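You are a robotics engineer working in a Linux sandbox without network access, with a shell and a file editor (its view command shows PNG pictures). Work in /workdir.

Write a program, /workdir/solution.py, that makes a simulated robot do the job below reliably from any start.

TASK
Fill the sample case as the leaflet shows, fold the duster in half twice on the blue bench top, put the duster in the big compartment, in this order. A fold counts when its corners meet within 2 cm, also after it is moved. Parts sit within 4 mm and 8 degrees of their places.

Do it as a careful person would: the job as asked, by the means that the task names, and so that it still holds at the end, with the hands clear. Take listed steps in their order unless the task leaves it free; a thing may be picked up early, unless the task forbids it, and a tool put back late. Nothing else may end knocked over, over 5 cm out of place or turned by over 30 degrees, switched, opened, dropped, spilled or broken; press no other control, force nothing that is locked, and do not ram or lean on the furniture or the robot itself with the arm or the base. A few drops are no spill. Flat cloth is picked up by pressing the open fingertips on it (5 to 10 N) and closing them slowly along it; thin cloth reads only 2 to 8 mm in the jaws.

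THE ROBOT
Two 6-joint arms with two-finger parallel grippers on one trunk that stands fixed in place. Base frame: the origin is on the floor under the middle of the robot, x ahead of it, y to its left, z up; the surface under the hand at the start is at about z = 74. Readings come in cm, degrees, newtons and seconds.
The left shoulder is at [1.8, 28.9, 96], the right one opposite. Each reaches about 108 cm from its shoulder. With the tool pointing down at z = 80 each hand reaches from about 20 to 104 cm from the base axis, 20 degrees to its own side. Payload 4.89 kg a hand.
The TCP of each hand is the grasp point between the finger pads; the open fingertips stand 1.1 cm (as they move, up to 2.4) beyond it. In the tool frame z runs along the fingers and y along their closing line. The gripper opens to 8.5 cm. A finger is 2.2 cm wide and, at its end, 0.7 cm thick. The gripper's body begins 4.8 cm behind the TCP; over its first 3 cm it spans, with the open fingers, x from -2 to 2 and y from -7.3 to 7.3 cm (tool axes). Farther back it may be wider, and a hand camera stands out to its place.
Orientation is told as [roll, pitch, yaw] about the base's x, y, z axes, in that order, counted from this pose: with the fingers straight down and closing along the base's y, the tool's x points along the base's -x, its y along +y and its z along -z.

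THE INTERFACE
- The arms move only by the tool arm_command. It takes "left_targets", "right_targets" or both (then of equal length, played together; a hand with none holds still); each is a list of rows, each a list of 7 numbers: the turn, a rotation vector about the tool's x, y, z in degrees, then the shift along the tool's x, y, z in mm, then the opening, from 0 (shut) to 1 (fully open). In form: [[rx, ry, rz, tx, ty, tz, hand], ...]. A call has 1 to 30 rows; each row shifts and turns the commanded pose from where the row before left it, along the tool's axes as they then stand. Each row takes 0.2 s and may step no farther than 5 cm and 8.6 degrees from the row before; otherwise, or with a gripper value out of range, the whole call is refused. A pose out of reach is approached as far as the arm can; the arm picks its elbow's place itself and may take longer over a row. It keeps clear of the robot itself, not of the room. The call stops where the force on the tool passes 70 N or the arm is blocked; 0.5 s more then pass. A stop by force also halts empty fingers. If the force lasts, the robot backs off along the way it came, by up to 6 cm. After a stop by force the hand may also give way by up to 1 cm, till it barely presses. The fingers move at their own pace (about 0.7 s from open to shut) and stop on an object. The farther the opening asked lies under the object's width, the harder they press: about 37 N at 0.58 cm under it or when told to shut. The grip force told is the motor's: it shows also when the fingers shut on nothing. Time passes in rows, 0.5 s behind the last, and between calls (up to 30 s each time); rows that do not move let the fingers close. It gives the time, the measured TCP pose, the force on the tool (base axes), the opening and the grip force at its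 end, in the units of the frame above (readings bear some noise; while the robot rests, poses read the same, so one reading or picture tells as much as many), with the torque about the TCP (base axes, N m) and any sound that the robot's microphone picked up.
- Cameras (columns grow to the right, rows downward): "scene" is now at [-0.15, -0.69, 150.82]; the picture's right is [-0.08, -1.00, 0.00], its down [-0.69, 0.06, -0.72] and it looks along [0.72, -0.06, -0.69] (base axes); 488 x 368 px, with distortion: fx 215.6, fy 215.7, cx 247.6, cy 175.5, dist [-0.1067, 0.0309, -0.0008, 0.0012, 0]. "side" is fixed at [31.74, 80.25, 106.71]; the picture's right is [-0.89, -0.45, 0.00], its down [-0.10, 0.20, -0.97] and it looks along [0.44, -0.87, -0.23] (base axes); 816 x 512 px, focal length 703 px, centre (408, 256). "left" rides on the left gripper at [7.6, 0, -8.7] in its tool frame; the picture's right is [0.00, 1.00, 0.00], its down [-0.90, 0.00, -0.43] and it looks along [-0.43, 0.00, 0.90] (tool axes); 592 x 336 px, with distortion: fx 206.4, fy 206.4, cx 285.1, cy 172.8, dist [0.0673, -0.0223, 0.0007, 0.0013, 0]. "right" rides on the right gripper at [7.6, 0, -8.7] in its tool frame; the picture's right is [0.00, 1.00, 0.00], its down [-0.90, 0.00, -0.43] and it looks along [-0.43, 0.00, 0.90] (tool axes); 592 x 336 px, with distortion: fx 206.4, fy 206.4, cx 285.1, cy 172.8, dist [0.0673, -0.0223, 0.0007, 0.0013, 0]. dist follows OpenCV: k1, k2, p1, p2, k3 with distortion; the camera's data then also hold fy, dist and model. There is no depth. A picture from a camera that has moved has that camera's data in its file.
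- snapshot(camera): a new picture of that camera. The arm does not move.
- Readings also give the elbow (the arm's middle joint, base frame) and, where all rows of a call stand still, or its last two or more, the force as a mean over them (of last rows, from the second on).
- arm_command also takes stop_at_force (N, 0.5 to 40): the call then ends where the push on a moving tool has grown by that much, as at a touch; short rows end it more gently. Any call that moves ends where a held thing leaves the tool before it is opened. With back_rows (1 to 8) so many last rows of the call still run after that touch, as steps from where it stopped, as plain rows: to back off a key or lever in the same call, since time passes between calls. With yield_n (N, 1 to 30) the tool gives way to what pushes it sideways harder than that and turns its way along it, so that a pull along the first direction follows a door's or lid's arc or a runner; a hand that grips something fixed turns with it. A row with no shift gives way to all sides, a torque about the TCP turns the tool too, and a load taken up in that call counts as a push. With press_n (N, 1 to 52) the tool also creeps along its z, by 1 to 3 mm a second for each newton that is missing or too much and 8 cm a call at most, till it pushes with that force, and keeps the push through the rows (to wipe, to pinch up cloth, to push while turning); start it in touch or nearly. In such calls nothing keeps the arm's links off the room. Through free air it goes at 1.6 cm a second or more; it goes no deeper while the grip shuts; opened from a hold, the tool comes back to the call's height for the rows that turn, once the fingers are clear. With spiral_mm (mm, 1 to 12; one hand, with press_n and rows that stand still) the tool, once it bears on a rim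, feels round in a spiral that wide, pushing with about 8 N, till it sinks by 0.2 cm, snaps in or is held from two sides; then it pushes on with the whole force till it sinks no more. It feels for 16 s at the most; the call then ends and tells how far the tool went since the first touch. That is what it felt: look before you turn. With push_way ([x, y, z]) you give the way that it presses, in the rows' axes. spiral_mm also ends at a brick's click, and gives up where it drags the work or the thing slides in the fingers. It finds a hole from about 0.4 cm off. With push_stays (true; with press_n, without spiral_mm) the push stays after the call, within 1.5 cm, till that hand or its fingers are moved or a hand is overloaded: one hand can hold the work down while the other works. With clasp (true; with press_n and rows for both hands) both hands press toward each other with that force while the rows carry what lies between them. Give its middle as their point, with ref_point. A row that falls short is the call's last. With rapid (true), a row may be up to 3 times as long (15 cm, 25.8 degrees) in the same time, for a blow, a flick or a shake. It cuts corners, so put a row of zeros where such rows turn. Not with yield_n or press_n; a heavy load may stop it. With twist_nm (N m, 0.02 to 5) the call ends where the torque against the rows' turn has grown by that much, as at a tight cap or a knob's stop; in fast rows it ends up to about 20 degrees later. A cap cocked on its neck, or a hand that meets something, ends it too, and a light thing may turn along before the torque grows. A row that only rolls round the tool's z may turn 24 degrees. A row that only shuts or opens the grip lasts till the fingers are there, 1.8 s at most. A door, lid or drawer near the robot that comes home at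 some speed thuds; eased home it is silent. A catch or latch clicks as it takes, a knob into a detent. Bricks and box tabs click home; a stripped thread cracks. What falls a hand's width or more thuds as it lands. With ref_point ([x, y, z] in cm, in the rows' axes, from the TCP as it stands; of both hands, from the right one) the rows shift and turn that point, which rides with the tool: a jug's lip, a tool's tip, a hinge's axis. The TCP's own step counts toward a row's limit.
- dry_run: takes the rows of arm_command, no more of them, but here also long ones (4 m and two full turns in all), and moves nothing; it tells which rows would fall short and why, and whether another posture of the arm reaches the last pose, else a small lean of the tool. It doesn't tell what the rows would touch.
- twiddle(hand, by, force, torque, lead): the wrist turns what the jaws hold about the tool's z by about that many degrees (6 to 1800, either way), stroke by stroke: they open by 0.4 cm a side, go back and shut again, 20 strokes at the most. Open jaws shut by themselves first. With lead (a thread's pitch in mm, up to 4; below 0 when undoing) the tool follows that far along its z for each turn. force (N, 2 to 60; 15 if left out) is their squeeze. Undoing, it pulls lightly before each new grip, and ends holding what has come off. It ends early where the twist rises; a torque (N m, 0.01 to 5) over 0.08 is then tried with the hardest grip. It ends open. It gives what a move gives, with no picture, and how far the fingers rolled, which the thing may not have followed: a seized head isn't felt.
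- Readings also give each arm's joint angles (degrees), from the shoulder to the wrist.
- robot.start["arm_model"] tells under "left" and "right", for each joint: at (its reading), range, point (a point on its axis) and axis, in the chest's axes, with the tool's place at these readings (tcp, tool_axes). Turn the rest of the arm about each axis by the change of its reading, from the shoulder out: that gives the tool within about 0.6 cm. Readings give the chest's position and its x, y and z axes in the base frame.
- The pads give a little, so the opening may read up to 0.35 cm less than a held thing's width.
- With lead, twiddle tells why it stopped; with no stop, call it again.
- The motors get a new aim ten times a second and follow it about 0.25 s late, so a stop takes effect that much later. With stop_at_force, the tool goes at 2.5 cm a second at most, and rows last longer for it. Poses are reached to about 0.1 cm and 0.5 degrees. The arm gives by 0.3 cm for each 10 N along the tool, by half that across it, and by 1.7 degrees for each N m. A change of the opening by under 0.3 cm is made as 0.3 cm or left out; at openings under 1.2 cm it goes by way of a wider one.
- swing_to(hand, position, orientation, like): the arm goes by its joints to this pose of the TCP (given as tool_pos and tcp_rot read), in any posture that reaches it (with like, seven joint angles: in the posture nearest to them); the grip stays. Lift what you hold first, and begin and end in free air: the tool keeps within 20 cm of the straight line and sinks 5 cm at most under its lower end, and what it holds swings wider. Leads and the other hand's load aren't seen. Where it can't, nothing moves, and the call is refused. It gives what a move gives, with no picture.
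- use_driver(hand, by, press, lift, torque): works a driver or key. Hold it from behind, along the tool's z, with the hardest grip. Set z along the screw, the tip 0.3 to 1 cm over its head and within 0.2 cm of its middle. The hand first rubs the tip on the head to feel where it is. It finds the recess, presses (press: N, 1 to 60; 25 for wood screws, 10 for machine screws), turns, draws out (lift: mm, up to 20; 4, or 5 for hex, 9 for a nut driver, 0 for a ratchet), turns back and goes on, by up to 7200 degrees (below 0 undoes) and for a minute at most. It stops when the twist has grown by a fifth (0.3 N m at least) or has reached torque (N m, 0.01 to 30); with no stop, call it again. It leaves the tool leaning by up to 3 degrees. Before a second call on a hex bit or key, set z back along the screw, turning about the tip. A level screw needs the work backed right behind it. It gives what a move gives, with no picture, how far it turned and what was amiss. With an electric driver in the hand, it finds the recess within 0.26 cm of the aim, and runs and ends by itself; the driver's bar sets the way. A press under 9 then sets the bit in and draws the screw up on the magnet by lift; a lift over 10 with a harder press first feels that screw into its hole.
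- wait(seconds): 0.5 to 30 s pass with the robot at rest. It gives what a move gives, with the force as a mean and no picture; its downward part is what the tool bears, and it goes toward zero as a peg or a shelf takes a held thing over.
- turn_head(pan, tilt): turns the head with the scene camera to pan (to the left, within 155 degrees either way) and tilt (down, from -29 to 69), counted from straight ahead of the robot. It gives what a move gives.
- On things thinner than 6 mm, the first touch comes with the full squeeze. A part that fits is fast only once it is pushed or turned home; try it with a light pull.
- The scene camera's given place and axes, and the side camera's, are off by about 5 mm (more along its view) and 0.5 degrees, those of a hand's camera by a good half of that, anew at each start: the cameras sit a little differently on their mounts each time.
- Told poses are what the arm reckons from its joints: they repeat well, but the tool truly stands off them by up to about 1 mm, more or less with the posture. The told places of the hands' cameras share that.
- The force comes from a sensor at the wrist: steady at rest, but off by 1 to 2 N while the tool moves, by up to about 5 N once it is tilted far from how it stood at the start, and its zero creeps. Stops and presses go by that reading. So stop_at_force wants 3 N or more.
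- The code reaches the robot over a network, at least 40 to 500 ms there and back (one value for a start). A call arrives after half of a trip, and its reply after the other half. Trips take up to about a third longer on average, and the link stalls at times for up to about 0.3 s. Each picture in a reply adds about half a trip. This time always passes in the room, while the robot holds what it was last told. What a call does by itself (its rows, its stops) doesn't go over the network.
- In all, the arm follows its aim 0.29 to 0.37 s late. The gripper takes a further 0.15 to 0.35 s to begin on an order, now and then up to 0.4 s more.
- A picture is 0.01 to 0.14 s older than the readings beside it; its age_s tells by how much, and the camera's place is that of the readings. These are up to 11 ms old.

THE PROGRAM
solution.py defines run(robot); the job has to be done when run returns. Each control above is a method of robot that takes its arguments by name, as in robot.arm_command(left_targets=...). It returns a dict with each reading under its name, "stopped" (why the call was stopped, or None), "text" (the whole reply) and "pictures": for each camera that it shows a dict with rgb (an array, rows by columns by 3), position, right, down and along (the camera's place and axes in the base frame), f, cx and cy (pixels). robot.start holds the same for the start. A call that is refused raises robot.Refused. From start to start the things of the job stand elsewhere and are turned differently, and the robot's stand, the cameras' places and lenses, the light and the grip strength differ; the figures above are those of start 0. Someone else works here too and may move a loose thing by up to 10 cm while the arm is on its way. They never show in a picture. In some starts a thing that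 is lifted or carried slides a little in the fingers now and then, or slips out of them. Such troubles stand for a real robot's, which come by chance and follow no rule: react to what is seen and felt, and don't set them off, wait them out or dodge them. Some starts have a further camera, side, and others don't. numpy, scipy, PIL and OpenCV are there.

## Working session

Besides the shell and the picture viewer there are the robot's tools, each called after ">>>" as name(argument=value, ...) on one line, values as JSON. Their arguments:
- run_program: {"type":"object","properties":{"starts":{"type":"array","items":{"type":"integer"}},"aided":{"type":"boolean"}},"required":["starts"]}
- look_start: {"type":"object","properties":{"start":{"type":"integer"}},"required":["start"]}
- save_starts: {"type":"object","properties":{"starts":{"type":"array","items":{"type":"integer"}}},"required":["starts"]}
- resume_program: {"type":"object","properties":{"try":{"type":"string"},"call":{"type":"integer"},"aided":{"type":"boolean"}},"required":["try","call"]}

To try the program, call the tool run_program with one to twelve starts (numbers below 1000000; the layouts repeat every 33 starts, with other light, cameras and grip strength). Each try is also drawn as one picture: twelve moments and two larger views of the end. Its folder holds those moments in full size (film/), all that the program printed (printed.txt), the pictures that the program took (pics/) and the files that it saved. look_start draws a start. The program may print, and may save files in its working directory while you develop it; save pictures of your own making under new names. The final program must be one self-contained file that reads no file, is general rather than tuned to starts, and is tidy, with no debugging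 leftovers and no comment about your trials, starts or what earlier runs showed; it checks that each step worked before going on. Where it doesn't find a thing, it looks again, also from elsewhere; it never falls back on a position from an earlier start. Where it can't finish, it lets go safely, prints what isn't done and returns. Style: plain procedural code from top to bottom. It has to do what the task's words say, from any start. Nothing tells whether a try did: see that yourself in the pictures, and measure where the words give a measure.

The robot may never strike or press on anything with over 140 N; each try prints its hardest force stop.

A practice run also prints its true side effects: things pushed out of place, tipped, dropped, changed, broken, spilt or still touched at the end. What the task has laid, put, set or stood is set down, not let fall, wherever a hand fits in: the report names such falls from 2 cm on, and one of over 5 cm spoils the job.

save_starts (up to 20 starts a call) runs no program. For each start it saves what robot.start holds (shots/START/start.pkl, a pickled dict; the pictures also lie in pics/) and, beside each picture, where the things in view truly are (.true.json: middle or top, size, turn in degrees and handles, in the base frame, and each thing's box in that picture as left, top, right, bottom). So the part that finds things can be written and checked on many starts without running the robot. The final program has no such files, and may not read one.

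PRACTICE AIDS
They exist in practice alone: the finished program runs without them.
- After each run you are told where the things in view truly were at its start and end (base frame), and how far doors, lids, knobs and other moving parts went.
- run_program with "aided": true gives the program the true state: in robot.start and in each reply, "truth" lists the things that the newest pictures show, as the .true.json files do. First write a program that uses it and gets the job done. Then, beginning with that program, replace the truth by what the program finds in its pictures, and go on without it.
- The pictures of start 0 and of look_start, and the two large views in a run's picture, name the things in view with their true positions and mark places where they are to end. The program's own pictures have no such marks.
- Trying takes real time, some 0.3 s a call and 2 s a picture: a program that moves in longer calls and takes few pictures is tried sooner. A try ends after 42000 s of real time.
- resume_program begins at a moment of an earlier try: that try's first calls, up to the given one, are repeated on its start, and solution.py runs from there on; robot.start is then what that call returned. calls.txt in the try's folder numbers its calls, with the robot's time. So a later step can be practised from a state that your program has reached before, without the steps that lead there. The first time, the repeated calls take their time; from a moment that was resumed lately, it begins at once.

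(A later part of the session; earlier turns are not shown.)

```bash
cd /workdir && ls runs/030_start327 runs/030_start327/film && cat > tmp/judge.py <<'E'
import numpy as np, itertools
D={
324:((83.6,11.2,-84),[(92.7,23.6,96),(93.0,20.4,-84),(93.3,17.1,96),(93.8,13.8,96),(94.1,10.5,-84),(94.3,7.3,-84),(94.7,4.0,96),(95.0,.8,-84),(83.3,1.1,-84),(74.1,.2,96)],[[69.0,20.8,75.0],[69.0,20.8,75.2],[68.9,20.9,75.4],[69.0,20.7,74.8]]),
325:((80.3,9.9,-89),[(90.4,21.6,91),(90.5,18.3,-89),(90.5,15,-89),(90.6,11.7,-89),(90.6,8.4,-89),(90.7,5.1,91),(90.8,1.8,91),(90.9,-1.5,-89),(79.2,-.2,-89),(69.9,-.4,-89)],[[67.0,6.8,74.8],[67.2,6.7,75.0],[67.5,6.5,76.0],[67.2,6.5,74.7]]),
326:((78.8,3.1,-93),[(89.8,14.1,-93),(89.5,10.8,87),(89.3,7.6,87),(89.2,4.3,87),(89,1.1,87),(88.9,-2.3,-93),(88.7,-5.5,87),(88.6,-8.9,87),(77,-6.7,-93),(67.7,-6.3,-93)],[[65.1,14.9,74.9],[66.2,14.9,75.2],[65.6,15.2,74.7],[65.6,15.2,74.9]]),
327:((77,1.8,-2),[(65.8,12.4,-2),(69,12.4,178),(72.4,12.3,-2),(75.6,12.2,178),(78.9,12.1,178),(82.2,12,-1),(85.5,11.8,-2),(88.7,11.9,178),(87,.2,178),(86.7,-9.1,178)],[[65.2,-11.6,74.6],[65.0,-10.9,75.0],[66.3,-10.6,75.5],[64.5,-9.0,74.8]]),
328:((80.7,10.7,163),[(88.7,-2.5,163),(85.7,-1.5,-17),(82.5,-.7,-17),(79.2,.3,-17),(76.1,1.2,-17),(72.9,2.1,163),(69.8,3.1,-17),(66.7,4,-17),(71.4,14.7,163),(74.2,23.5,-17)],[[81.3,23.5,74.7],[82.0,24.0,74.6],[81.8,24.1,75.8],[81.9,24.1,74.8]]),
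329:((82.4,3.9,-96),[(93.9,14.3,84),(93.6,11,84),(93.2,7.7,-96),(92.8,4.4,-96),(92.5,1.2,-96),(92.2,-2.1,-96),(91.8,-5.3,-96),(91.5,-8.6,-96),(80.1,-5.9,84),(70.8,-4.9,84)],[[68.7,2.3,74.7],[68.6,2.8,74.6],[68.9,2.2,75.1],[68.8,2.2,74.9]]),
330:((81.7,.7,165),[(90.1,-12.4,-15),(87,-11.5,-14),(83.7,-10.5,-15),(80.6,-9.7,-15),(77.3,-8.9,165),(74.2,-8,-15),(71,-7.2,-15),(67.8,-6.4,165),(72.3,4.5,-15),(74.8,13.4,165)],[[78.1,0.5,75.1],[78.5,0.7,74.9],[78.3,0.5,74.7],[78.5,0.4,75.2]]),
331:((77.5,3.3,176),[(88.3,-8,176),(85,-7.7,-4),(81.7,-7.4,175),(78.4,-7.3,176),(75,-6.9,-4),(71.8,-6.7,-5),(68.6,-6.5,175),(65.3,-6.3,-5),(67.7,5.2,176),(68.4,14.4,175)],[[74.2,2.5,75.0],[74.5,2.7,75.2],[74.0,2.3,74.6],[74.1,2.4,74.8]]),
332:((87,-7.3,86),[(75.9,-18.1,87),(76.1,-14.8,87),(76.2,-11.5,87),(76.5,-8.2,87),(76.6,-4.9,86),(76.8,-1.7,87),(77,1.7,86),(77.2,5,-94),(88.7,2.7,86),(97.9,2,87)],[[85.0,-18.3,74.9],[84.9,-18.2,74.8],[85.3,-18.4,75.2],[84.8,-18.2,75.1]]),
333:((83.1,12.6,-93),[(94,23.5,-93),(93.8,20.2,-93),(93.7,17,-93),(93.6,13.6,87),(93.3,10.4,87),(93.1,7.1,87),(92.9,3.8,-93),(92.8,.6,-93),(81.3,2.7,-93),(72,3.3,87)],[[69.1,10.3,74.8],[70.1,10.1,74.8],[70.0,10.0,74.6],[69.6,10.2,75.3]]),
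334:((79.6,1.5,82),[(67.8,-8.5,-98),(68.2,-5.2,-98),(68.6,-2,82),(69,1.3,-97),(69.5,4.6,-98),(70,7.9,82),(70.3,11.1,82),(70.8,14.4,82),(82.1,11.3,-98),(91.3,10,-97)],[[76.6,-9.5,74.6],[76.4,-9.5,74.8],[76.4,-9.4,74.9],[76.9,-9.6,75.1]]),
335:((77.7,2.9,-86),[(87.2,15.1,-86),(87.3,11.9,-86),(87.6,8.6,-86),(87.8,5.3,-86),(88.1,2.1,-85),(88.4,-1.3,94),(88.6,-4.5,-86),(88.9,-7.9,-86),(77.2,-7.2,94),(67.9,-7.9,-86)],[[64.5,-1.0,75.4],[64.4,-1.4,74.6],[64.2,-1.2,75.3],[64.6,-1.1,75.3]])}
P=[(3.272*(k-3.5),10.4) for k in range(8)]+[(9.93,-1.12),(9.93,-10.35)]
for s,(c,parts,C) in D.items():
    a=np.radians(c[2]); R=np.array([[np.cos(a),np.sin(a)],[-np.sin(a),np.cos(a)]])
    e=max(np.linalg.norm(R@(np.array(p[:2])-c[:2])-q) for p,q in zip(parts,P)); t=max(abs((p[2]-c[2]+90)%180-90) for p in parts)
    print(s,'worst part %.1f mm %d deg'%(10*e,t),'corners %.2f cm'%max(np.linalg.norm(np.subtract(u,v)) for u,v in itertools.combinations(C,2)))
E
python3 tmp/judge.py; python3 - <<'E'
import cv2,glob,numpy as np
T=[]
for s in range(324,336):
    f=sorted(glob.glob(f'/workdir/runs/030_start{s}/pics/*_*.png'))[-1]
    im=cv2.resize(cv2.imread(f),(592,336)); cv2.putText(im,str(s),(5,24),0,0.8,(255,255,255),2); T.append(im)
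cv2.imwrite('/workdir/tmp/a.png',np.vstack([np.hstack(T[i:i+3]) for i in range(0,12,3)]))
E
```

```text
runs/030_start327:
calls.txt
film
film.png
pics
printed.txt
solution.py

runs/030_start327/film:
00_0s.png
01_44s.png
02_92s.png
03_136s.png
04_194s.png
05_283s.png
06_409s.png
07_417s.png
08_443s.png
09_487s.png
10_608s.png
11_685s.png
324 worst part 2.5 mm 0 deg corners 0.64 cm
325 worst part 2.9 mm 0 deg corners 1.33 cm
326 worst part 2.5 mm 0 deg corners 1.14 cm
327 worst part 2.5 mm 1 deg corners 2.70 cm
328 worst part 2.6 mm 0 deg corners 1.35 cm
329 worst part 2.7 mm 0 deg corners 0.84 cm
330 worst part 1.8 mm 1 deg corners 0.55 cm
331 worst part 1.6 mm 1 deg corners 0.88 cm
332 worst part 2.7 mm 1 deg corners 0.60 cm
333 worst part 2.6 mm 0 deg corners 1.02 cm
334 worst part 1.5 mm 1 deg corners 0.59 cm
335 worst part 2.4 mm 1 deg corners 0.90 cm
```

View /workdir/tmp/a.png

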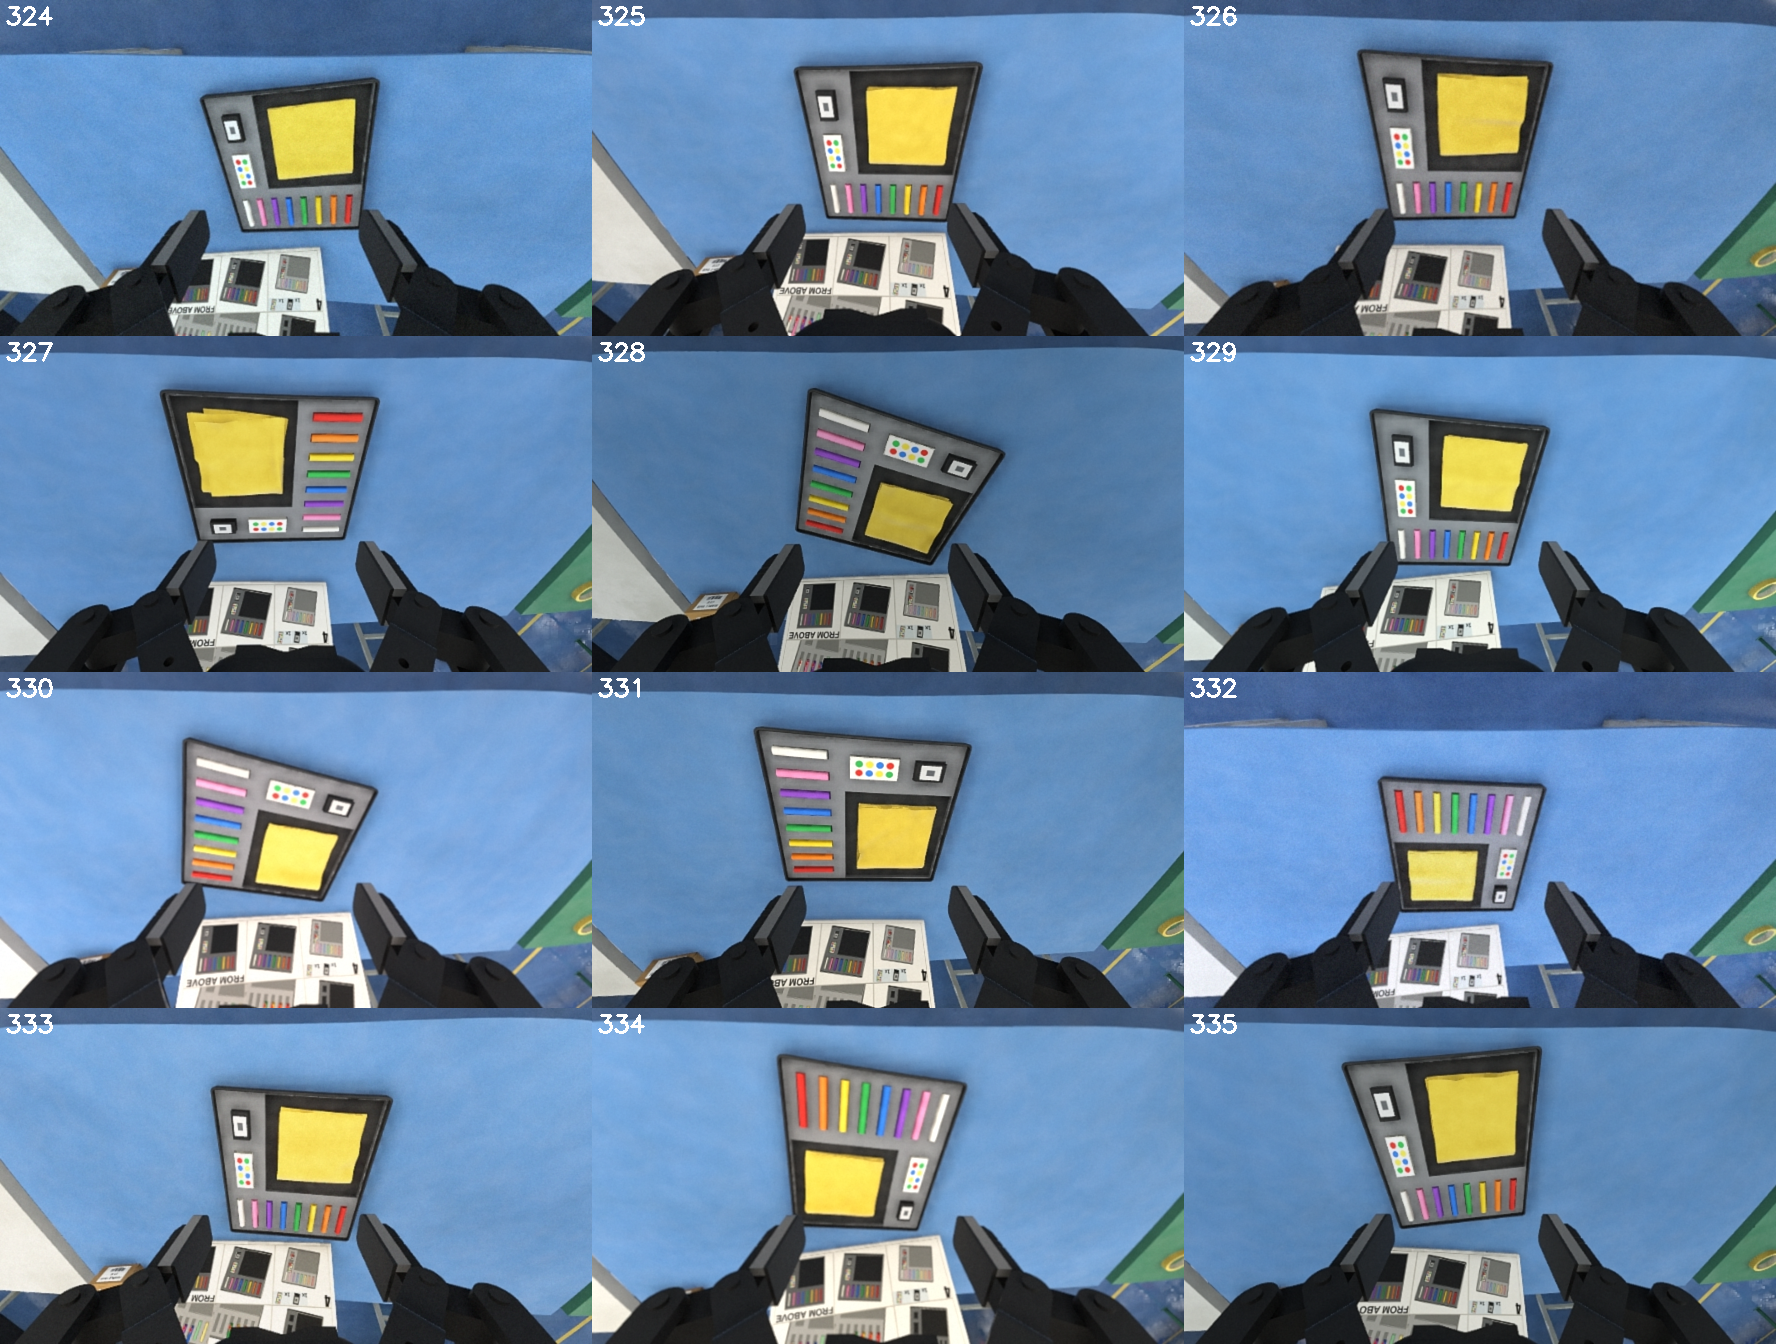

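```bash
cd /workdir && ls && cmp solution.py tmp/final_c.py && echo same && wc solution.py && ls runs 2>/dev/null | tail; ls -d */ | head -50
```

```text
__pycache__
b.sh
chk.py
cv.py
cz.py
d.sh
dev
final.py
lg.py
mont.py
pics
pm.py
raw.py
runs
seq.py
shots
solution.py
start0
summ.py
tl.py
tmp
vw.py
same
 1697 10671 80044 solution.py
030_start326
030_start327
030_start328
030_start329
030_start330
030_start331
030_start332
030_start333
030_start334
030_start335
__pycache__/
dev/
pics/
runs/
shots/
start0/
tmp/
```

```bash
cd /workdir && cat solution.py | sed -n 1,620p
```

```text
import cv2
import numpy as np
from scipy.spatial.transform import Rotation

# Lengths are in cm and angles in degrees, all in the base frame.
HANDS = ('left', 'right')
SIDE = {'left': 1.0, 'right': -1.0}
OTHER = {'left': 'right', 'right': 'left'}
# The tool's axes with the fingers straight down, the widest opening, and the hand camera's place in the tool's axes.
DOWN = np.diag([-1.0, 1.0, -1.0])
JAWS = 8.5
CAMERA = np.array([7.6, 0.0, -8.7])
# The x and z of the upper front edge of the robot's trunk.
TRUNK = np.array([15.4, 80.0])

# The heights of the bench top, of the pockets' floor, of the foam and of the case's rim.
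BENCH, FLOOR, FOAM, RIM = 74.0, 74.5, 75.3, 76.2
# The heights of a held part's underside on its way and over its pocket.
CARRY, HOVER = 78.5, 77.4
# The parts in the leaflet's order: their width, length and height, and the middle of their pockets in the case's frame.
STICKS = ('red', 'orange', 'yellow', 'green', 'blue', 'purple', 'pink', 'white')
PARTS = STICKS + ('battery pack', 'remote')
SIZE = {**{name: (1.2, 8.0, 1.5) for name in STICKS}, 'battery pack': (3.0, 5.0, 2.2), 'remote': (3.4, 8.0, 1.7)}
PLACE = {**{name: (3.272 * (k - 3.5), 10.4) for k, name in enumerate(STICKS)},
         'battery pack': (9.93, -10.35), 'remote': (9.93, -1.12), 'duster': (-4.0, -6.0)}
# The width, length and height with which these parts may lie after a fall: on a side, upside down, or on an end.
FALLEN = {'battery pack': ((2.2, 5.0, 3.0), (3.0, 5.0, 2.2), (2.2, 3.0, 5.0)), 'remote': ((1.7, 8.0, 3.4), (3.4, 8.0, 1.7))}
# A pocket's play, the height of a stick's domed top, the opening above which a held stick lies on its side,
# and the tilt with which a part is dipped into its pocket.
PLAY, DOME, ON_ITS_SIDE, DIP = 0.15, 0.25, 1.32, 9.0
# Half sizes of the case, of its big compartment and of the battery's label.
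CASE = np.array([14.5, 16.5])
COMPARTMENT = np.array([9.78, 9.8])
LABEL = np.array([1.75, 1.15])
# The duster's side, the spacing of its outline's points, and the cell of the plan view in which it is sought.
DUSTER, STRIDE, CELL = 30.0, 0.2, 0.12
# How much cloth a pinch gathers, how far an edge overhangs to be taken, and how far from its ends it is taken.
BITE, OVERHANG, MARGIN = 3.6, 2.4, 2.3
# The pitch of a hand whose camera looks at the bench's front edge.
ASLANT = 35
# The robot's time, in seconds, after which nothing is begun anew.
PATIENCE = 2400.0
# Each thing's colour in full light, in a picture that is balanced on the bench top.
COLOUR = {'red': (262, 69, 62), 'orange': (290, 170, 66), 'yellow': (284, 264, 82), 'green': (74, 220, 110),
          'blue': (69, 152, 275), 'purple': (183, 102, 252), 'pink': (292, 194, 254), 'white': (283, 285, 287),
          'bench': (100, 147, 200)}

state = {}


# ---------------------------------------------------------------- geometry

def unit(v):
    v = np.asarray(v, float)
    return v / max(np.linalg.norm(v), 1e-9)


def heading(degrees):
    return np.array([np.cos(np.radians(degrees)), np.sin(np.radians(degrees))])


def bearing(v):
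    return float(np.degrees(np.arctan2(v[1], v[0])))


def across(v):
    return np.array([-v[1], v[0]])


def wrap(angle, period=360.0):
    return (angle + period / 2) % period - period / 2


def pose(xy, z, yaw=0.0, lean=(0.0, 0.0)):
    """A tool pose: x, y, z, yaw, and the degrees by which the fingers lean toward +x and +y."""
    return np.array([xy[0], xy[1], z, yaw, lean[0], lean[1]], float)


def axes(q):
    lean = Rotation.from_rotvec([q[5], -q[4], 0.0], degrees=True)
    return (lean * Rotation.from_euler('z', q[3], degrees=True)).as_matrix() @ DOWN


def pose_of(position, R):
    lean = unit(R[:2, 2]) * np.degrees(np.arccos(np.clip(-R[2, 2], -1, 1)))
    upright = axes(pose((0, 0), 0, 0, lean)) @ DOWN
    return pose(position, position[2], bearing(-(upright.T @ R)[:, 0]), lean)


def shoulder(hand):
    return np.array([6.0, 42.0 * SIDE[hand], 96.0])


def posture(hand, q):
    """The arm's span from shoulder to wrist, the bearing of its plane, its last three joint angles, and the wrist's place."""
    R = axes(q)
    wrist = q[:3] - 24.2 * R[:, 2] - shoulder(hand)
    offset = -13.4 * SIDE[hand]
    plane = bearing(wrist) - np.degrees(np.arcsin(np.clip(offset / np.hypot(*wrist[:2]), -1, 1)))
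    normal = np.append(across(heading(plane)), 0.0)
    link = unit(np.cross(R[:, 2], normal))
    reach = wrist - 10.0 * link - offset * normal
    span = np.linalg.norm(reach)
    forearm = np.arccos(reach[2] / span) + np.arccos(np.clip((span ** 2 + 39.2 ** 2 - 42.5 ** 2) / (78.4 * span), -1, 1))
    pitch = np.degrees(forearm + np.arctan2(link[2], link[:2] @ heading(plane)))
    bend = np.degrees(np.arccos(np.clip(R[:, 2] @ normal, -1, 1)))
    roll = np.degrees(np.arctan2(R[:, 1] @ link, -R[:, 0] @ link))
    return span, plane, pitch, bend, roll, shoulder(hand) + reach


def reachable(hand, q, most=80.6):
    span, _, pitch, bend, roll, wrist = posture(hand, q)
    from_trunk = np.linalg.norm(np.maximum(wrist[[0, 2]] - TRUNK, 0))
    return 19.0 < span < most and 0.0 < pitch < 268.0 and 20.0 < bend < 160.0 and abs(roll) < 160.0 and from_trunk > 7.8


def unwound(hand, q):
    """The same pose with its yaw counted so that the wrist gets there without meeting its stop."""
    q = q.copy()
    _, plane, _, _, roll, _ = posture(hand, q)
    q[3] = plane - roll + wrap(q[3] - plane + roll)
    return q


# ---------------------------------------------------------------- moving

def call(name, **arguments):
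    reply = getattr(state['robot'], name)(**arguments)
    state['now'] = {**state['now'], **reply}
    return reply


def where(hand):
    R = Rotation.from_euler('xyz', state['now'][hand + '_tcp_rot'], degrees=True).as_matrix() @ DOWN
    return unwound(hand, pose_of(state['now'][hand + '_tool_pos'], R))


def gap(hand):
    return state['now'][hand + '_finger_gap']


def row(a, b, opening):
    Ra = axes(a)
    turn = Rotation.from_matrix(Ra.T @ axes(b)).as_rotvec(degrees=True)
    return [float(v) for v in (*turn, *(Ra.T @ (b[:3] - a[:3]) * 10), np.clip(opening / JAWS, 0, 1))]


def move(paths, opening=None, step=4.8, **options):
    """Takes each hand of paths through its list of poses, the hands in step. Returns why it stopped, if it did."""
    if opening is not None:
        state['opening'].update({hand: opening for hand in paths})
    last = {hand: where(hand) for hand in paths}
    rows = {hand: [] for hand in paths}
    for goals in zip(*paths.values()):
        goals = {hand: unwound(hand, q) for hand, q in zip(paths, goals)}
        count = 1
        for hand, q in goals.items():
            way = np.linspace(last[hand], q, 5)
            turn = 4 * max(np.linalg.norm(row(a, b, 0)[:3]) for a, b in zip(way, way[1:]))
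            count = max(count, int(np.ceil(max(np.linalg.norm(q[:3] - last[hand][:3]) / step, turn / 8.1))))
        for hand, q in goals.items():
            way = np.linspace(last[hand], q, count + 1)
            rows[hand] += [row(a, b, state['opening'][hand]) for a, b in zip(way, way[1:])]
        last = goals
    for first in range(0, len(next(iter(rows.values()))), 30):
        reply = call('arm_command', **{hand + '_targets': rows[hand][first:first + 30] for hand in rows}, **options)
        if reply['stopped']:
            return reply['stopped']
    return None


def go(hand, *path, **options):
    return move({hand: path}, **options)


def jaws(hands, *openings, **options):
    """Works the fingers through these openings while the hands stay."""
    for hand in hands:
        state['opening'][hand] = openings[-1]
    rows = [[0.0] * 6 + [float(np.clip(o / JAWS, 0, 1))] for o in openings]
    return call('arm_command', **{hand + '_targets': rows for hand in hands}, **options)['stopped']


def shifted(q, dx=0.0, dy=0.0, dz=0.0):
    return q + [dx, dy, dz, 0, 0, 0]


def drawn_back(q, distance):
    return shifted(q, *(-distance * axes(q)[:, 2]))


def at_height(q, z):
    return pose(q, z, q[3], q[4:])


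def leaning(hand, xy, z, yaw, least=0.0):
    """The pose at this place that leans outward just as far as the arm's reach asks."""
    outward = unit(np.asarray(xy[:2]) - shoulder(hand)[:2])
    for lean in np.arange(least, 56.0, 2.5):
        q = pose(xy, z, yaw, outward * lean)
        if reachable(hand, q):
            break
    return q


def finger_length(opening):
    """How far the fingertips stand beyond the TCP."""
    return np.sqrt(5.715 ** 2 - (opening / 2 - 0.6) ** 2) - 3.285


def tips_at(xy, z, yaw, opening, pitch=0.0, roll=0.0):
    """The pose with the fingertips' middle over xy and their lowest corner at z."""
    q = pose(xy, z, yaw, heading(yaw) * pitch + heading(yaw + 90) * roll)
    R = axes(q)
    q[:3] -= finger_length(opening) * R[:, 2]
    q[2] += 1.1 * abs(R[2, 0]) + (opening / 2 + 0.7) * abs(R[2, 1])
    return q


def viewing(hand, target, yaw, distance, aside=0.0, least=0):
    """A pose from which the hand's camera sees the target clear of the fingers, or None."""
    for pitch in range(least, 46, 5):
        q = pose(target, target[2], yaw, heading(yaw) * pitch)
        q[:3] -= axes(q) @ (CAMERA + distance * unit([-0.18, 0, 1]) + [0, aside, 0])
        if reachable(hand, q) and q[2] > 82 and (q[:3] + axes(q) @ CAMERA)[0] < 100:
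            return q
    return None


def travel(hand, *path, **options):
    """Takes an empty hand along a path, first up and clear of the things on the bench."""
    q = where(hand)
    return go(hand, *([at_height(q, 85)] if q[2] < 84 else []), *path, **options)


def park(hand):
    rest = pose((52, 57 * SIDE[hand]), 100)
    if np.linalg.norm(where(hand)[:3] - rest[:3]) > 1:
        travel(hand, at_height(where(hand), max(where(hand)[2], 90)), rest)


# ---------------------------------------------------------------- seeing

def project(picture, points):
    """Pixels of points in a picture; far outside it for points that the camera does not face."""
    rel = np.asarray(points, float) - picture['position']
    depth = rel @ picture['along']
    x, y = (rel @ picture[k] / np.maximum(depth, 1e-3) for k in ('right', 'down'))
    r2 = x * x + y * y
    k1, k2, p1, p2, k3 = picture.get('dist', (0, 0, 0, 0, 0))
    radial = 1 + r2 * (k1 + r2 * (k2 + r2 * k3))
    u = (x * radial + 2 * p1 * x * y + p2 * (r2 + 2 * x * x)) * picture['f'] + picture['cx']
    v = (y * radial + 2 * p2 * x * y + p1 * (r2 + 2 * y * y)) * picture.get('fy', picture['f']) + picture['cy']
    return np.where(((depth > 0.5) & (r2 < 3.2))[..., None], np.stack([u, v], -1), -1e4)


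def unproject(picture, pixels, z):
    """Where the rays through these pixels meet the level z."""
    K = np.array([[picture['f'], 0, picture['cx']], [0, picture.get('fy', picture['f']), picture['cy']], [0, 0, 1.0]])
    flat = cv2.undistortPointsIter(np.asarray(pixels, float).reshape(-1, 1, 2), K,
                                   np.asarray(picture.get('dist', np.zeros(5)), float), None, None,
                                   (cv2.TERM_CRITERIA_COUNT, 20, 0)).reshape(-1, 2)
    rays = flat[:, :1] * picture['right'] + flat[:, 1:] * picture['down'] + picture['along']
    return (picture['position'] + rays * ((z - picture['position'][2]) / np.minimum(rays[:, 2:], -1e-3)))[:, :2]


def plan_view(picture, image, origin, size, cell, z):
    """An image from this picture's camera, redrawn on the level z: x runs down the rows, y along the columns."""
    x, y = np.meshgrid(*(origin[k] + cell * np.arange(int(size[k] / cell)) for k in (0, 1)), indexing='ij')
    uv = project(picture, np.stack([x, y, np.full_like(x, z)], -1)).astype(np.float32)
    return cv2.remap(image, uv[..., 0], uv[..., 1], cv2.INTER_LINEAR, borderValue=0)


def placed(frame, points):
    """Points given in a frame (x, y, yaw), in the base frame."""
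    points = np.asarray(points, float)
    return frame[:2] + points[..., :1] * heading(frame[2]) + points[..., 1:2] * heading(frame[2] + 90)


def within(frame, points):
    """Points of the base frame, in a frame (x, y, yaw)."""
    return (np.asarray(points, float) - frame[:2]) @ np.stack([heading(frame[2]), heading(frame[2] + 90)], 1)


def raised(points, z):
    points = np.asarray(points, float)
    return np.concatenate([points, np.full_like(points[..., :1], z)], -1)


def rectangle(half):
    return np.array([[1, 1], [-1, 1], [-1, -1], [1, -1]]) * half


def sample(image, pixels):
    pixels = np.asarray(pixels, np.float32)
    return cv2.remap(image, pixels[..., 0], pixels[..., 1], cv2.INTER_LINEAR, borderValue=0)


def corrected(picture, error):
    """The picture with its camera shifted along and turned about the camera's own axes."""
    frame = np.stack([picture[k] for k in ('right', 'down', 'along')], 1)
    turned = frame @ Rotation.from_rotvec(error[3:], degrees=True).as_matrix()
    return {**picture, 'position': picture['position'] + frame @ error[:3],
            'right': turned[:, 0], 'down': turned[:, 1], 'along': turned[:, 2]}


def balanced(picture, gain):
    """The picture with its colours balanced on the bench top; where that is out of view, by the given gain."""
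    colours = plan_view(picture, picture['rgb'], (62, picture['position'][1] - 30), (40, 60), 0.5, BENCH)
    colours = colours.reshape(-1, 3).astype(np.float32)
    blue = colours[(colours[:, 2] > 1.3 * colours[:, 0]) & (colours[:, 2] > 1.15 * colours[:, 1]) & (colours[:, 2] > 80)]
    if len(blue) > 600:
        gain = np.float32(COLOUR['bench'] / np.median(blue, 0))
    colours = picture['rgb'] * gain
    shares = colours / np.maximum(colours.sum(-1, keepdims=True), 1)
    off = {}
    for name, colour in COLOUR.items():
        tones = np.float32([colour, np.minimum(colour, 255 * gain)])
        off[name] = np.minimum(*(np.hypot(shares[..., 0] - tone[0], shares[..., 1] - tone[1])
                                 for tone in tones / tones.sum(1, keepdims=True)))
    return {**picture, 'gain': gain, 'colours': colours, 'light': colours.mean(-1), 'off': off}


def past_fingers(picture, opening):
    """Marks the pixels of a hand camera's picture that the fingers leave free."""
    rows, columns = np.indices(picture['rgb'].shape[:2])
    below = rows - picture['cy'] - 18
    shown = (below < 0) | (abs(columns - picture['cx']) > 28 + 9 * opening + 1.7 * below)
    shown[:5], shown[-5:], shown[:, :5], shown[:, -5:] = 0, 0, 0, 0
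    return np.uint8(shown)


def look(camera):
    picture = corrected(call('snapshot', camera=camera)['pictures'][camera], state['error'][camera])
    picture = balanced(picture, state['gain'][camera])
    state['gain'][camera] = picture['gain']
    return {**picture, 'shown': past_fingers(picture, gap(camera)) if camera in HANDS else np.ones_like(picture['rgb'][..., 0])}


def likeness(picture, name):
    """How much each pixel has the colour of this thing, from 0 to 1."""
    off = dict(picture['off'])
    own = off.pop(name if name in off else 'white')
    dim, bright = {'white': (140, 205), 'remote': (140, 205), 'battery pack': (65, 115), 'foam': (65, 115),
                   'shaded white': (60, 220), 'shaded label': (30, 90)}.get(name, (30, 50))
    return (np.clip(0.5 + (np.min(list(off.values()), 0) - own) / 0.04, 0, 1)
            * np.clip((picture['light'] - dim) / (bright - dim), 0, 1))


def find_edges(picture, like, ends, reach):
    """Looks across short lines (their ends in pixels, the thing on their right) for the thing's edge.

    Returns the pixels of the edge, and for which of the lines it was found.
    """
    middle, along = ends.mean(1), ends[:, 1] - ends[:, 0]
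    outward = along[:, ::-1] * [1, -1] / np.maximum(np.linalg.norm(along, axis=1, keepdims=True), 1e-9)
    steps = np.arange(-reach - 2.5, reach + 2.6, 0.5)
    lines = middle[:, None] + steps[:, None] * outward[:, None]
    colours, inside = sample(picture['colours'], lines), sample(like, lines)
    slope = np.linalg.norm(colours[:, 7:-3] - colours[:, 3:-7], axis=-1)
    drop = inside[:, 1:-9] - inside[:, 9:-1]
    peak = (slope * np.clip(drop, 0, 0.4))[:, 1:-1].argmax(1) + 1
    k = np.arange(len(ends))
    before, top, after = (slope[k, peak + d] for d in (-1, 0, 1))
    offset = steps[peak + 5] + 0.25 * np.clip((after - before) / np.maximum(2 * top - before - after, 1e-6), -2, 2)
    in_view = ((lines > 1) & (lines < np.array(like.shape[::-1]) - 2)).all((1, 2))
    return middle + offset[:, None] * outward, in_view & (drop[k, peak] > 0.2) & (top > 15)


def edge_misses(ends, pixels):
    along = ends[:, 1] - ends[:, 0]
    rel = pixels - ends.mean(1)
    return (rel[:, 0] * along[:, 1] - rel[:, 1] * along[:, 0]) / np.maximum(np.linalg.norm(along, axis=1), 1e-9)


def robust_fit(misses, x, scale):
    """Least squares that heeds wide misses little. The last misses, one for each unknown, are kept in full."""
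    for _ in range(6):
        now = misses(x)
        slopes = np.stack([(misses(x + step) - now) / 1e-3 for step in np.eye(len(x)) * 1e-3], 1)
        weights = 1 / np.sqrt(1 + (now / scale) ** 2)
        weights[-len(x):] = 1
        x = x - np.linalg.lstsq(slopes * weights[:, None], now * weights, rcond=None)[0]
    return x


def cut_up(a, b, count):
    points = np.linspace(a, b, count + 1)
    return np.stack([points[:-1], points[1:]], 1)


# ---------------------------------------------------------------- the case

def pocket(name):
    half = COMPARTMENT if name == 'duster' else (np.array(SIZE[name][:2]) + PLAY) / 2
    return PLACE[name] + rectangle(half)


def foam_edges(empty):
    """The foam's edges round the big compartment and the empty pockets, as short lines in the case's frame."""
    lines = []
    for name in ('duster', *empty):
        corners = pocket(name)
        for k in (3, 0) if name == 'duster' else range(4):
            a, b = corners[k], corners[(k + 1) % 4]
            lines.append(cut_up(a + 0.25 * unit(b - a), b - 0.25 * unit(b - a), max(4, int(np.linalg.norm(b - a) * 1.2))))
    return np.concatenate(lines)


def fit_case(pictures, case, empty, doubt=0.15):
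    """Fits the case, and within the given doubt the camera's error, to the foam's edges.

    Returns the case, the error and the share of the edges in view that lie where they should.
    """
    lines = foam_edges(empty)
    likes = [likeness(picture, 'foam') for picture in pictures]

    def drawn(x):
        return [project(corrected(picture, x[3:]), raised(placed(case + x[:3], lines), FOAM)) for picture in pictures]

    def misses(x):
        return np.concatenate([edge_misses(ends[good], pixels[good]) for ends, (pixels, good) in zip(drawn(x), found)]
                              + [x[:3] / (0.4, 0.4, 0.8), x[3:] / doubt])

    x = np.zeros(9)
    for reach in (7, 3, 2):
        shown = [sample(picture['shown'], ends).all(1) for picture, ends in zip(pictures, drawn(x))]
        found = [find_edges(*given, reach) for given in zip(pictures, likes, drawn(x))]
        found = [(pixels, good & visible) for (pixels, good), visible in zip(found, shown)]
        x = robust_fit(misses, x, reach / 4)
    return case + x[:3], x[3:], (abs(misses(x)[:-9]) < 0.8).sum() / max(sum(map(np.sum, shown)), 25)


def spot_case(picture):
    """The case's rough place, from the pattern of its foam, and how well that pattern fits."""
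    cell, origin, half = 0.4, np.array([45.0, picture['position'][1] - 55]), 54
    grey = plan_view(picture, likeness(picture, 'foam') - np.float32(picture['colours'].max(-1) < 90), origin, (80, 110), cell, FOAM)
    best = (-1.0, None)
    for yaw in range(0, 360, 3):
        pattern = np.zeros((2 * half + 1,) * 2, np.float32)
        for corners, value in [(rectangle(CASE), -1), (rectangle(CASE - 0.7), 1)] + [(pocket(name), -1) for name in PLACE]:
            polygon = placed(np.array([0, 0, yaw]), corners)[:, ::-1] / cell + half
            cv2.fillConvexPoly(pattern, np.int32(polygon * 16), value, shift=4)
        _, score, _, at = cv2.minMaxLoc(cv2.filter2D(grey, -1, pattern / abs(pattern).sum(), borderType=cv2.BORDER_CONSTANT))
        if score > best[0]:
            best = score, np.array([*(origin + cell * np.array(at[::-1])), yaw])
    return best[::-1]


# ---------------------------------------------------------------- the parts
# A part's pose is the middle of its underside, the bearing of its length, and the rise of its front end in degrees.

def part_axes(part):
    return Rotation.from_euler('yz', [-part[4], part[3]], degrees=True).as_matrix()


def in_hand(part):
    return part[2] > HOVER - 0.8


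def shape(name, part):
    """The corners of what stands out of a part, in its own axes.

    That is a stick's body, the battery's label, and the remote's top face (in the hand, its body).
    """
    width, length, height = SIZE[name]
    if name == 'battery pack':
        return raised(rectangle(LABEL), height)
    if name == 'remote':
        return np.concatenate([raised(rectangle((length / 2, width / 2)), z) for z in ((height, 0) if in_hand(part) else (height,))])
    hidden = FOAM - FLOOR if abs(part[2] - FLOOR) < 0.2 and np.linalg.norm(within(state['case'], part[:2]) - PLACE[name]) < 1 else 0
    section = [(0, height - DOME) + heading(angle) * (width / 2, DOME) for angle in range(0, 181, 30)]
    section += [(-width / 2, hidden), (width / 2, hidden)]
    return np.array([(end * length / 2, *corner) for end in (1, -1) for corner in section])


def nudged(part, x):
    return part + [*(part_axes(part) @ x[:3]), *x[3:]]


def outline(picture, name, part):
    """The part's outline in a picture, as short lines in the part's own axes."""
    corners = shape(name, part)
    pixels = project(picture, part[:3] + corners @ part_axes(part).T)
    hull = cv2.convexHull(np.float32(pixels), returnPoints=False).ravel()
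    return np.concatenate([cut_up(corners[a], corners[b], int(np.clip(np.linalg.norm(pixels[a] - pixels[b]) / 3, 1, 8)))
                           for a, b in zip(hull, np.roll(hull, -1))])


def fit_part(picture, name, part, doubt, first=5):
    """Fits a part's pose to its outline; doubt is along, across and up, then in bearing and rise.

    Returns the pose and the share of the outline that lies where it should.
    """
    shade = {'white': 'shaded white'}
    if in_hand(part):
        shade.update({'battery pack': 'shaded label', 'remote': 'shaded white'})
    like = likeness(picture, shade.get(name, name))

    def drawn(x):
        moved = nudged(part, x[:5])
        return project(picture, moved[:3] + lines @ part_axes(moved).T)

    def misses(x):
        return np.concatenate([edge_misses(drawn(x)[good], pixels[good]) - x[5], x / (*doubt, 0.3)])

    fits = []
    for along in (0.0, -0.6, 0.6):
        x = np.array([along, 0, 0, 0, 0, 0])
        for reach in (first, 3, 2):
            lines = outline(picture, name, nudged(part, x[:5]))
            pixels, good = find_edges(picture, like, drawn(x), reach)
            x = robust_fit(misses, x, reach / 3)
        fits.append((nudged(part, x[:5]), (abs(misses(x)[:-6]) < 1.0).sum() / len(lines)))
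    return max(fits, key=lambda fit: fit[1] - abs(fit[0][4] - part[4]) / 100)


def distance_from(picture, name, part):
    """For each pixel, how many pixels it lies outside the part's outline."""
    outside = np.ones(picture['light'].shape, np.uint8)
    pixels = project(picture, part[:3] + shape(name, part) @ part_axes(part).T)
    cv2.fillConvexPoly(outside, cv2.convexHull(np.int32(pixels * 16)), 0, shift=4)
    return cv2.distanceTransform(outside, cv2.DIST_L2, 3)


def filled(picture, name, part):
    """The share of the part's outline that has the part's colour."""
    return cv2.mean(np.uint8(likeness(picture, name) > 0.5), np.uint8(distance_from(picture, name, part) == 0))[0]


def level_at(xy, name):
    """The height of what a part at this place lies on."""
    uv = within(state['case'], xy)
    if (abs(uv) > CASE).any():
        return BENCH
    sunk = (abs(uv - PLACE['duster']) < COMPARTMENT).all() or np.linalg.norm(uv - PLACE[name]) < 0.5
    return FLOOR if sunk else FOAM


def well_placed(picture, middle, half, yaw=0.0):
    """Whether a part may lie here: the bench top or the case shows round it, and close looks have not been in vain."""
    if sum(np.linalg.norm(xy - middle) < 2.5 for xy in state['vain']) > 1:
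        return False
    ring = placed(np.array([*middle, yaw]), [heading(angle) * half for angle in range(0, 360, 15)])
    on_bench = sample(likeness(picture, 'bench'), project(picture, raised(ring, BENCH))[None])[0] > 0.5
    on_case = (abs(within(state['case'], ring)) < CASE + 0.5).all(1)
    return (on_bench | on_case).mean() >= 0.5 and 50 < middle[0] < 112 and abs(middle[1]) < 90


def face_up(picture, name, part):
    """Whether the pack's bright label, or both rows of the remote's buttons, show on top of the part in this pose."""
    if name == 'battery pack':
        return np.percentile(picture['light'][distance_from(picture, name, part) == 0], 75) > 165
    rows = np.linspace([(-3.3, -0.8), (-3.3, 0.8)], [(3.3, -0.8), (3.3, 0.8)], 30)
    colours = sample(picture['colours'], project(picture, raised(placed(part[[0, 1, 3]], rows), part[2] + SIZE[name][2])))
    return (colours[..., :2].max(-1) > 1.15 * colours[..., 2]).mean(0).min() > 0.15


def spot_part(picture, name):
    """The part's pose if this picture shows it on its base, on the bench or on the case, else None."""
    masks = [cv2.morphologyEx(np.uint8(likeness(picture, tone) > 0.5), cv2.MORPH_CLOSE, np.ones((3, 3)))
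             for tone in ((name, 'white') if name == 'battery pack' else (name,))]
    width, length = 2 * LABEL[::-1] if name == 'battery pack' else SIZE[name][:2]
    height = SIZE[name][2] * (1.0 if name == 'battery pack' else 0.6)
    least = 0.55 if name == 'battery pack' else 0.4
    best = (least, None)
    for contour in [contour for mask in masks for contour in cv2.findContours(mask, cv2.RETR_LIST, cv2.CHAIN_APPROX_NONE)[0]]:
        if not 16 < len(contour) < 500:
            continue
        level = level_at(unproject(picture, contour, BENCH + height).mean(0), name)
        middle, sides, angle = cv2.minAreaRect(np.float32(unproject(picture, contour, level + height)))
        if not (0.45 * width < min(sides) < width + 1.6 and 0.7 * length < max(sides) < length + 2.0):
            continue
        yaw = angle + 90 * (sides[1] > sides[0])
        lettering = (abs(within(state['case'], middle) - PLACE['duster']) < (5.5, 1.6)).all() and name not in STICKS[:-1]
        if lettering or not well_placed(picture, middle, np.array(SIZE[name][1::-1]) / 2 + 2.0, yaw):
            continue
        part, share = fit_part(picture, name, np.array([*middle, level, yaw, 0.0]), (1, 1, 0.05, 10, 0.5))
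        if share > best[0] and filled(picture, name, part) > least and (name in STICKS or face_up(picture, name, part)):
            best = share, part
    return best[1]


def silhouette(picture, frame, half, low, high):
    """The corners of a box, as the picture's camera casts them on the level of the foam."""
    eye, corners = picture['position'], placed(frame, rectangle(half))
    return np.concatenate([eye[:2] + (corners - eye[:2]) * (eye[2] - FOAM) / (eye[2] - z) for z in (low, high)])


def stray_patches(picture, name):
    """The outlines of patches that are as black as the battery pack or as white as the remote, and not part of the case."""
    case, origin = state['case'], np.array([50.0, picture['position'][1] - 60])

    def plan(image):
        return plan_view(picture, image * picture['shown'], origin, (62, 120), CELL, FOAM)

    def covered(boxes):
        area = np.zeros(light.shape, np.uint8)
        for middle, *box in boxes:
            corners = silhouette(picture, np.append(placed(case, middle), case[2]), *box) - origin
            cv2.fillConvexPoly(area, cv2.convexHull(np.int32(corners[:, ::-1] / CELL)), 1)
        return area > 0

    light = plan(cv2.blur(picture['light'], (2, 2)))
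    # Off the case, grey is the remote's shaded side or the pack's label.
    grey = (plan(likeness(picture, 'shaded label')) > 0.5) & ~covered([((0, 0), CASE, BENCH, RIM)])
    if name == 'remote':
        mask = grey | (plan(likeness(picture, 'shaded white')) > 0.7)
        mask &= ~covered([(PLACE['white'], np.array(SIZE['white'][:2]) / 2 + 0.2, FOAM, RIM)])
    else:
        # The case's hollows are nearly as dark as the pack.
        hollows = covered((PLACE[other], np.ptp(pocket(other), axis=0) / 2 + 0.3, FLOOR, FOAM)
                          for other in PLACE if other not in state['seated'])
        floor = np.median(np.append(light[hollows & (light > 0)], 60))
        mask = (light > 0) & (light < np.where(hollows, 0.8 * floor, np.where(grey, 150, 72)))
    rim = [(np.eye(2)[k] * end * (CASE[k] - 0.4), np.where(np.eye(2)[k], 0.6, CASE + 0.2), BENCH, RIM)
           for k in (0, 1) for end in (1, -1)]
    mask = np.uint8(mask & ~covered(rim))
    cv2.drawContours(mask, cv2.findContours(mask, cv2.RETR_EXTERNAL, cv2.CHAIN_APPROX_NONE)[0], -1, 1, cv2.FILLED)
    mask = cv2.morphologyEx(mask, cv2.MORPH_OPEN, np.ones((7, 7)))
```

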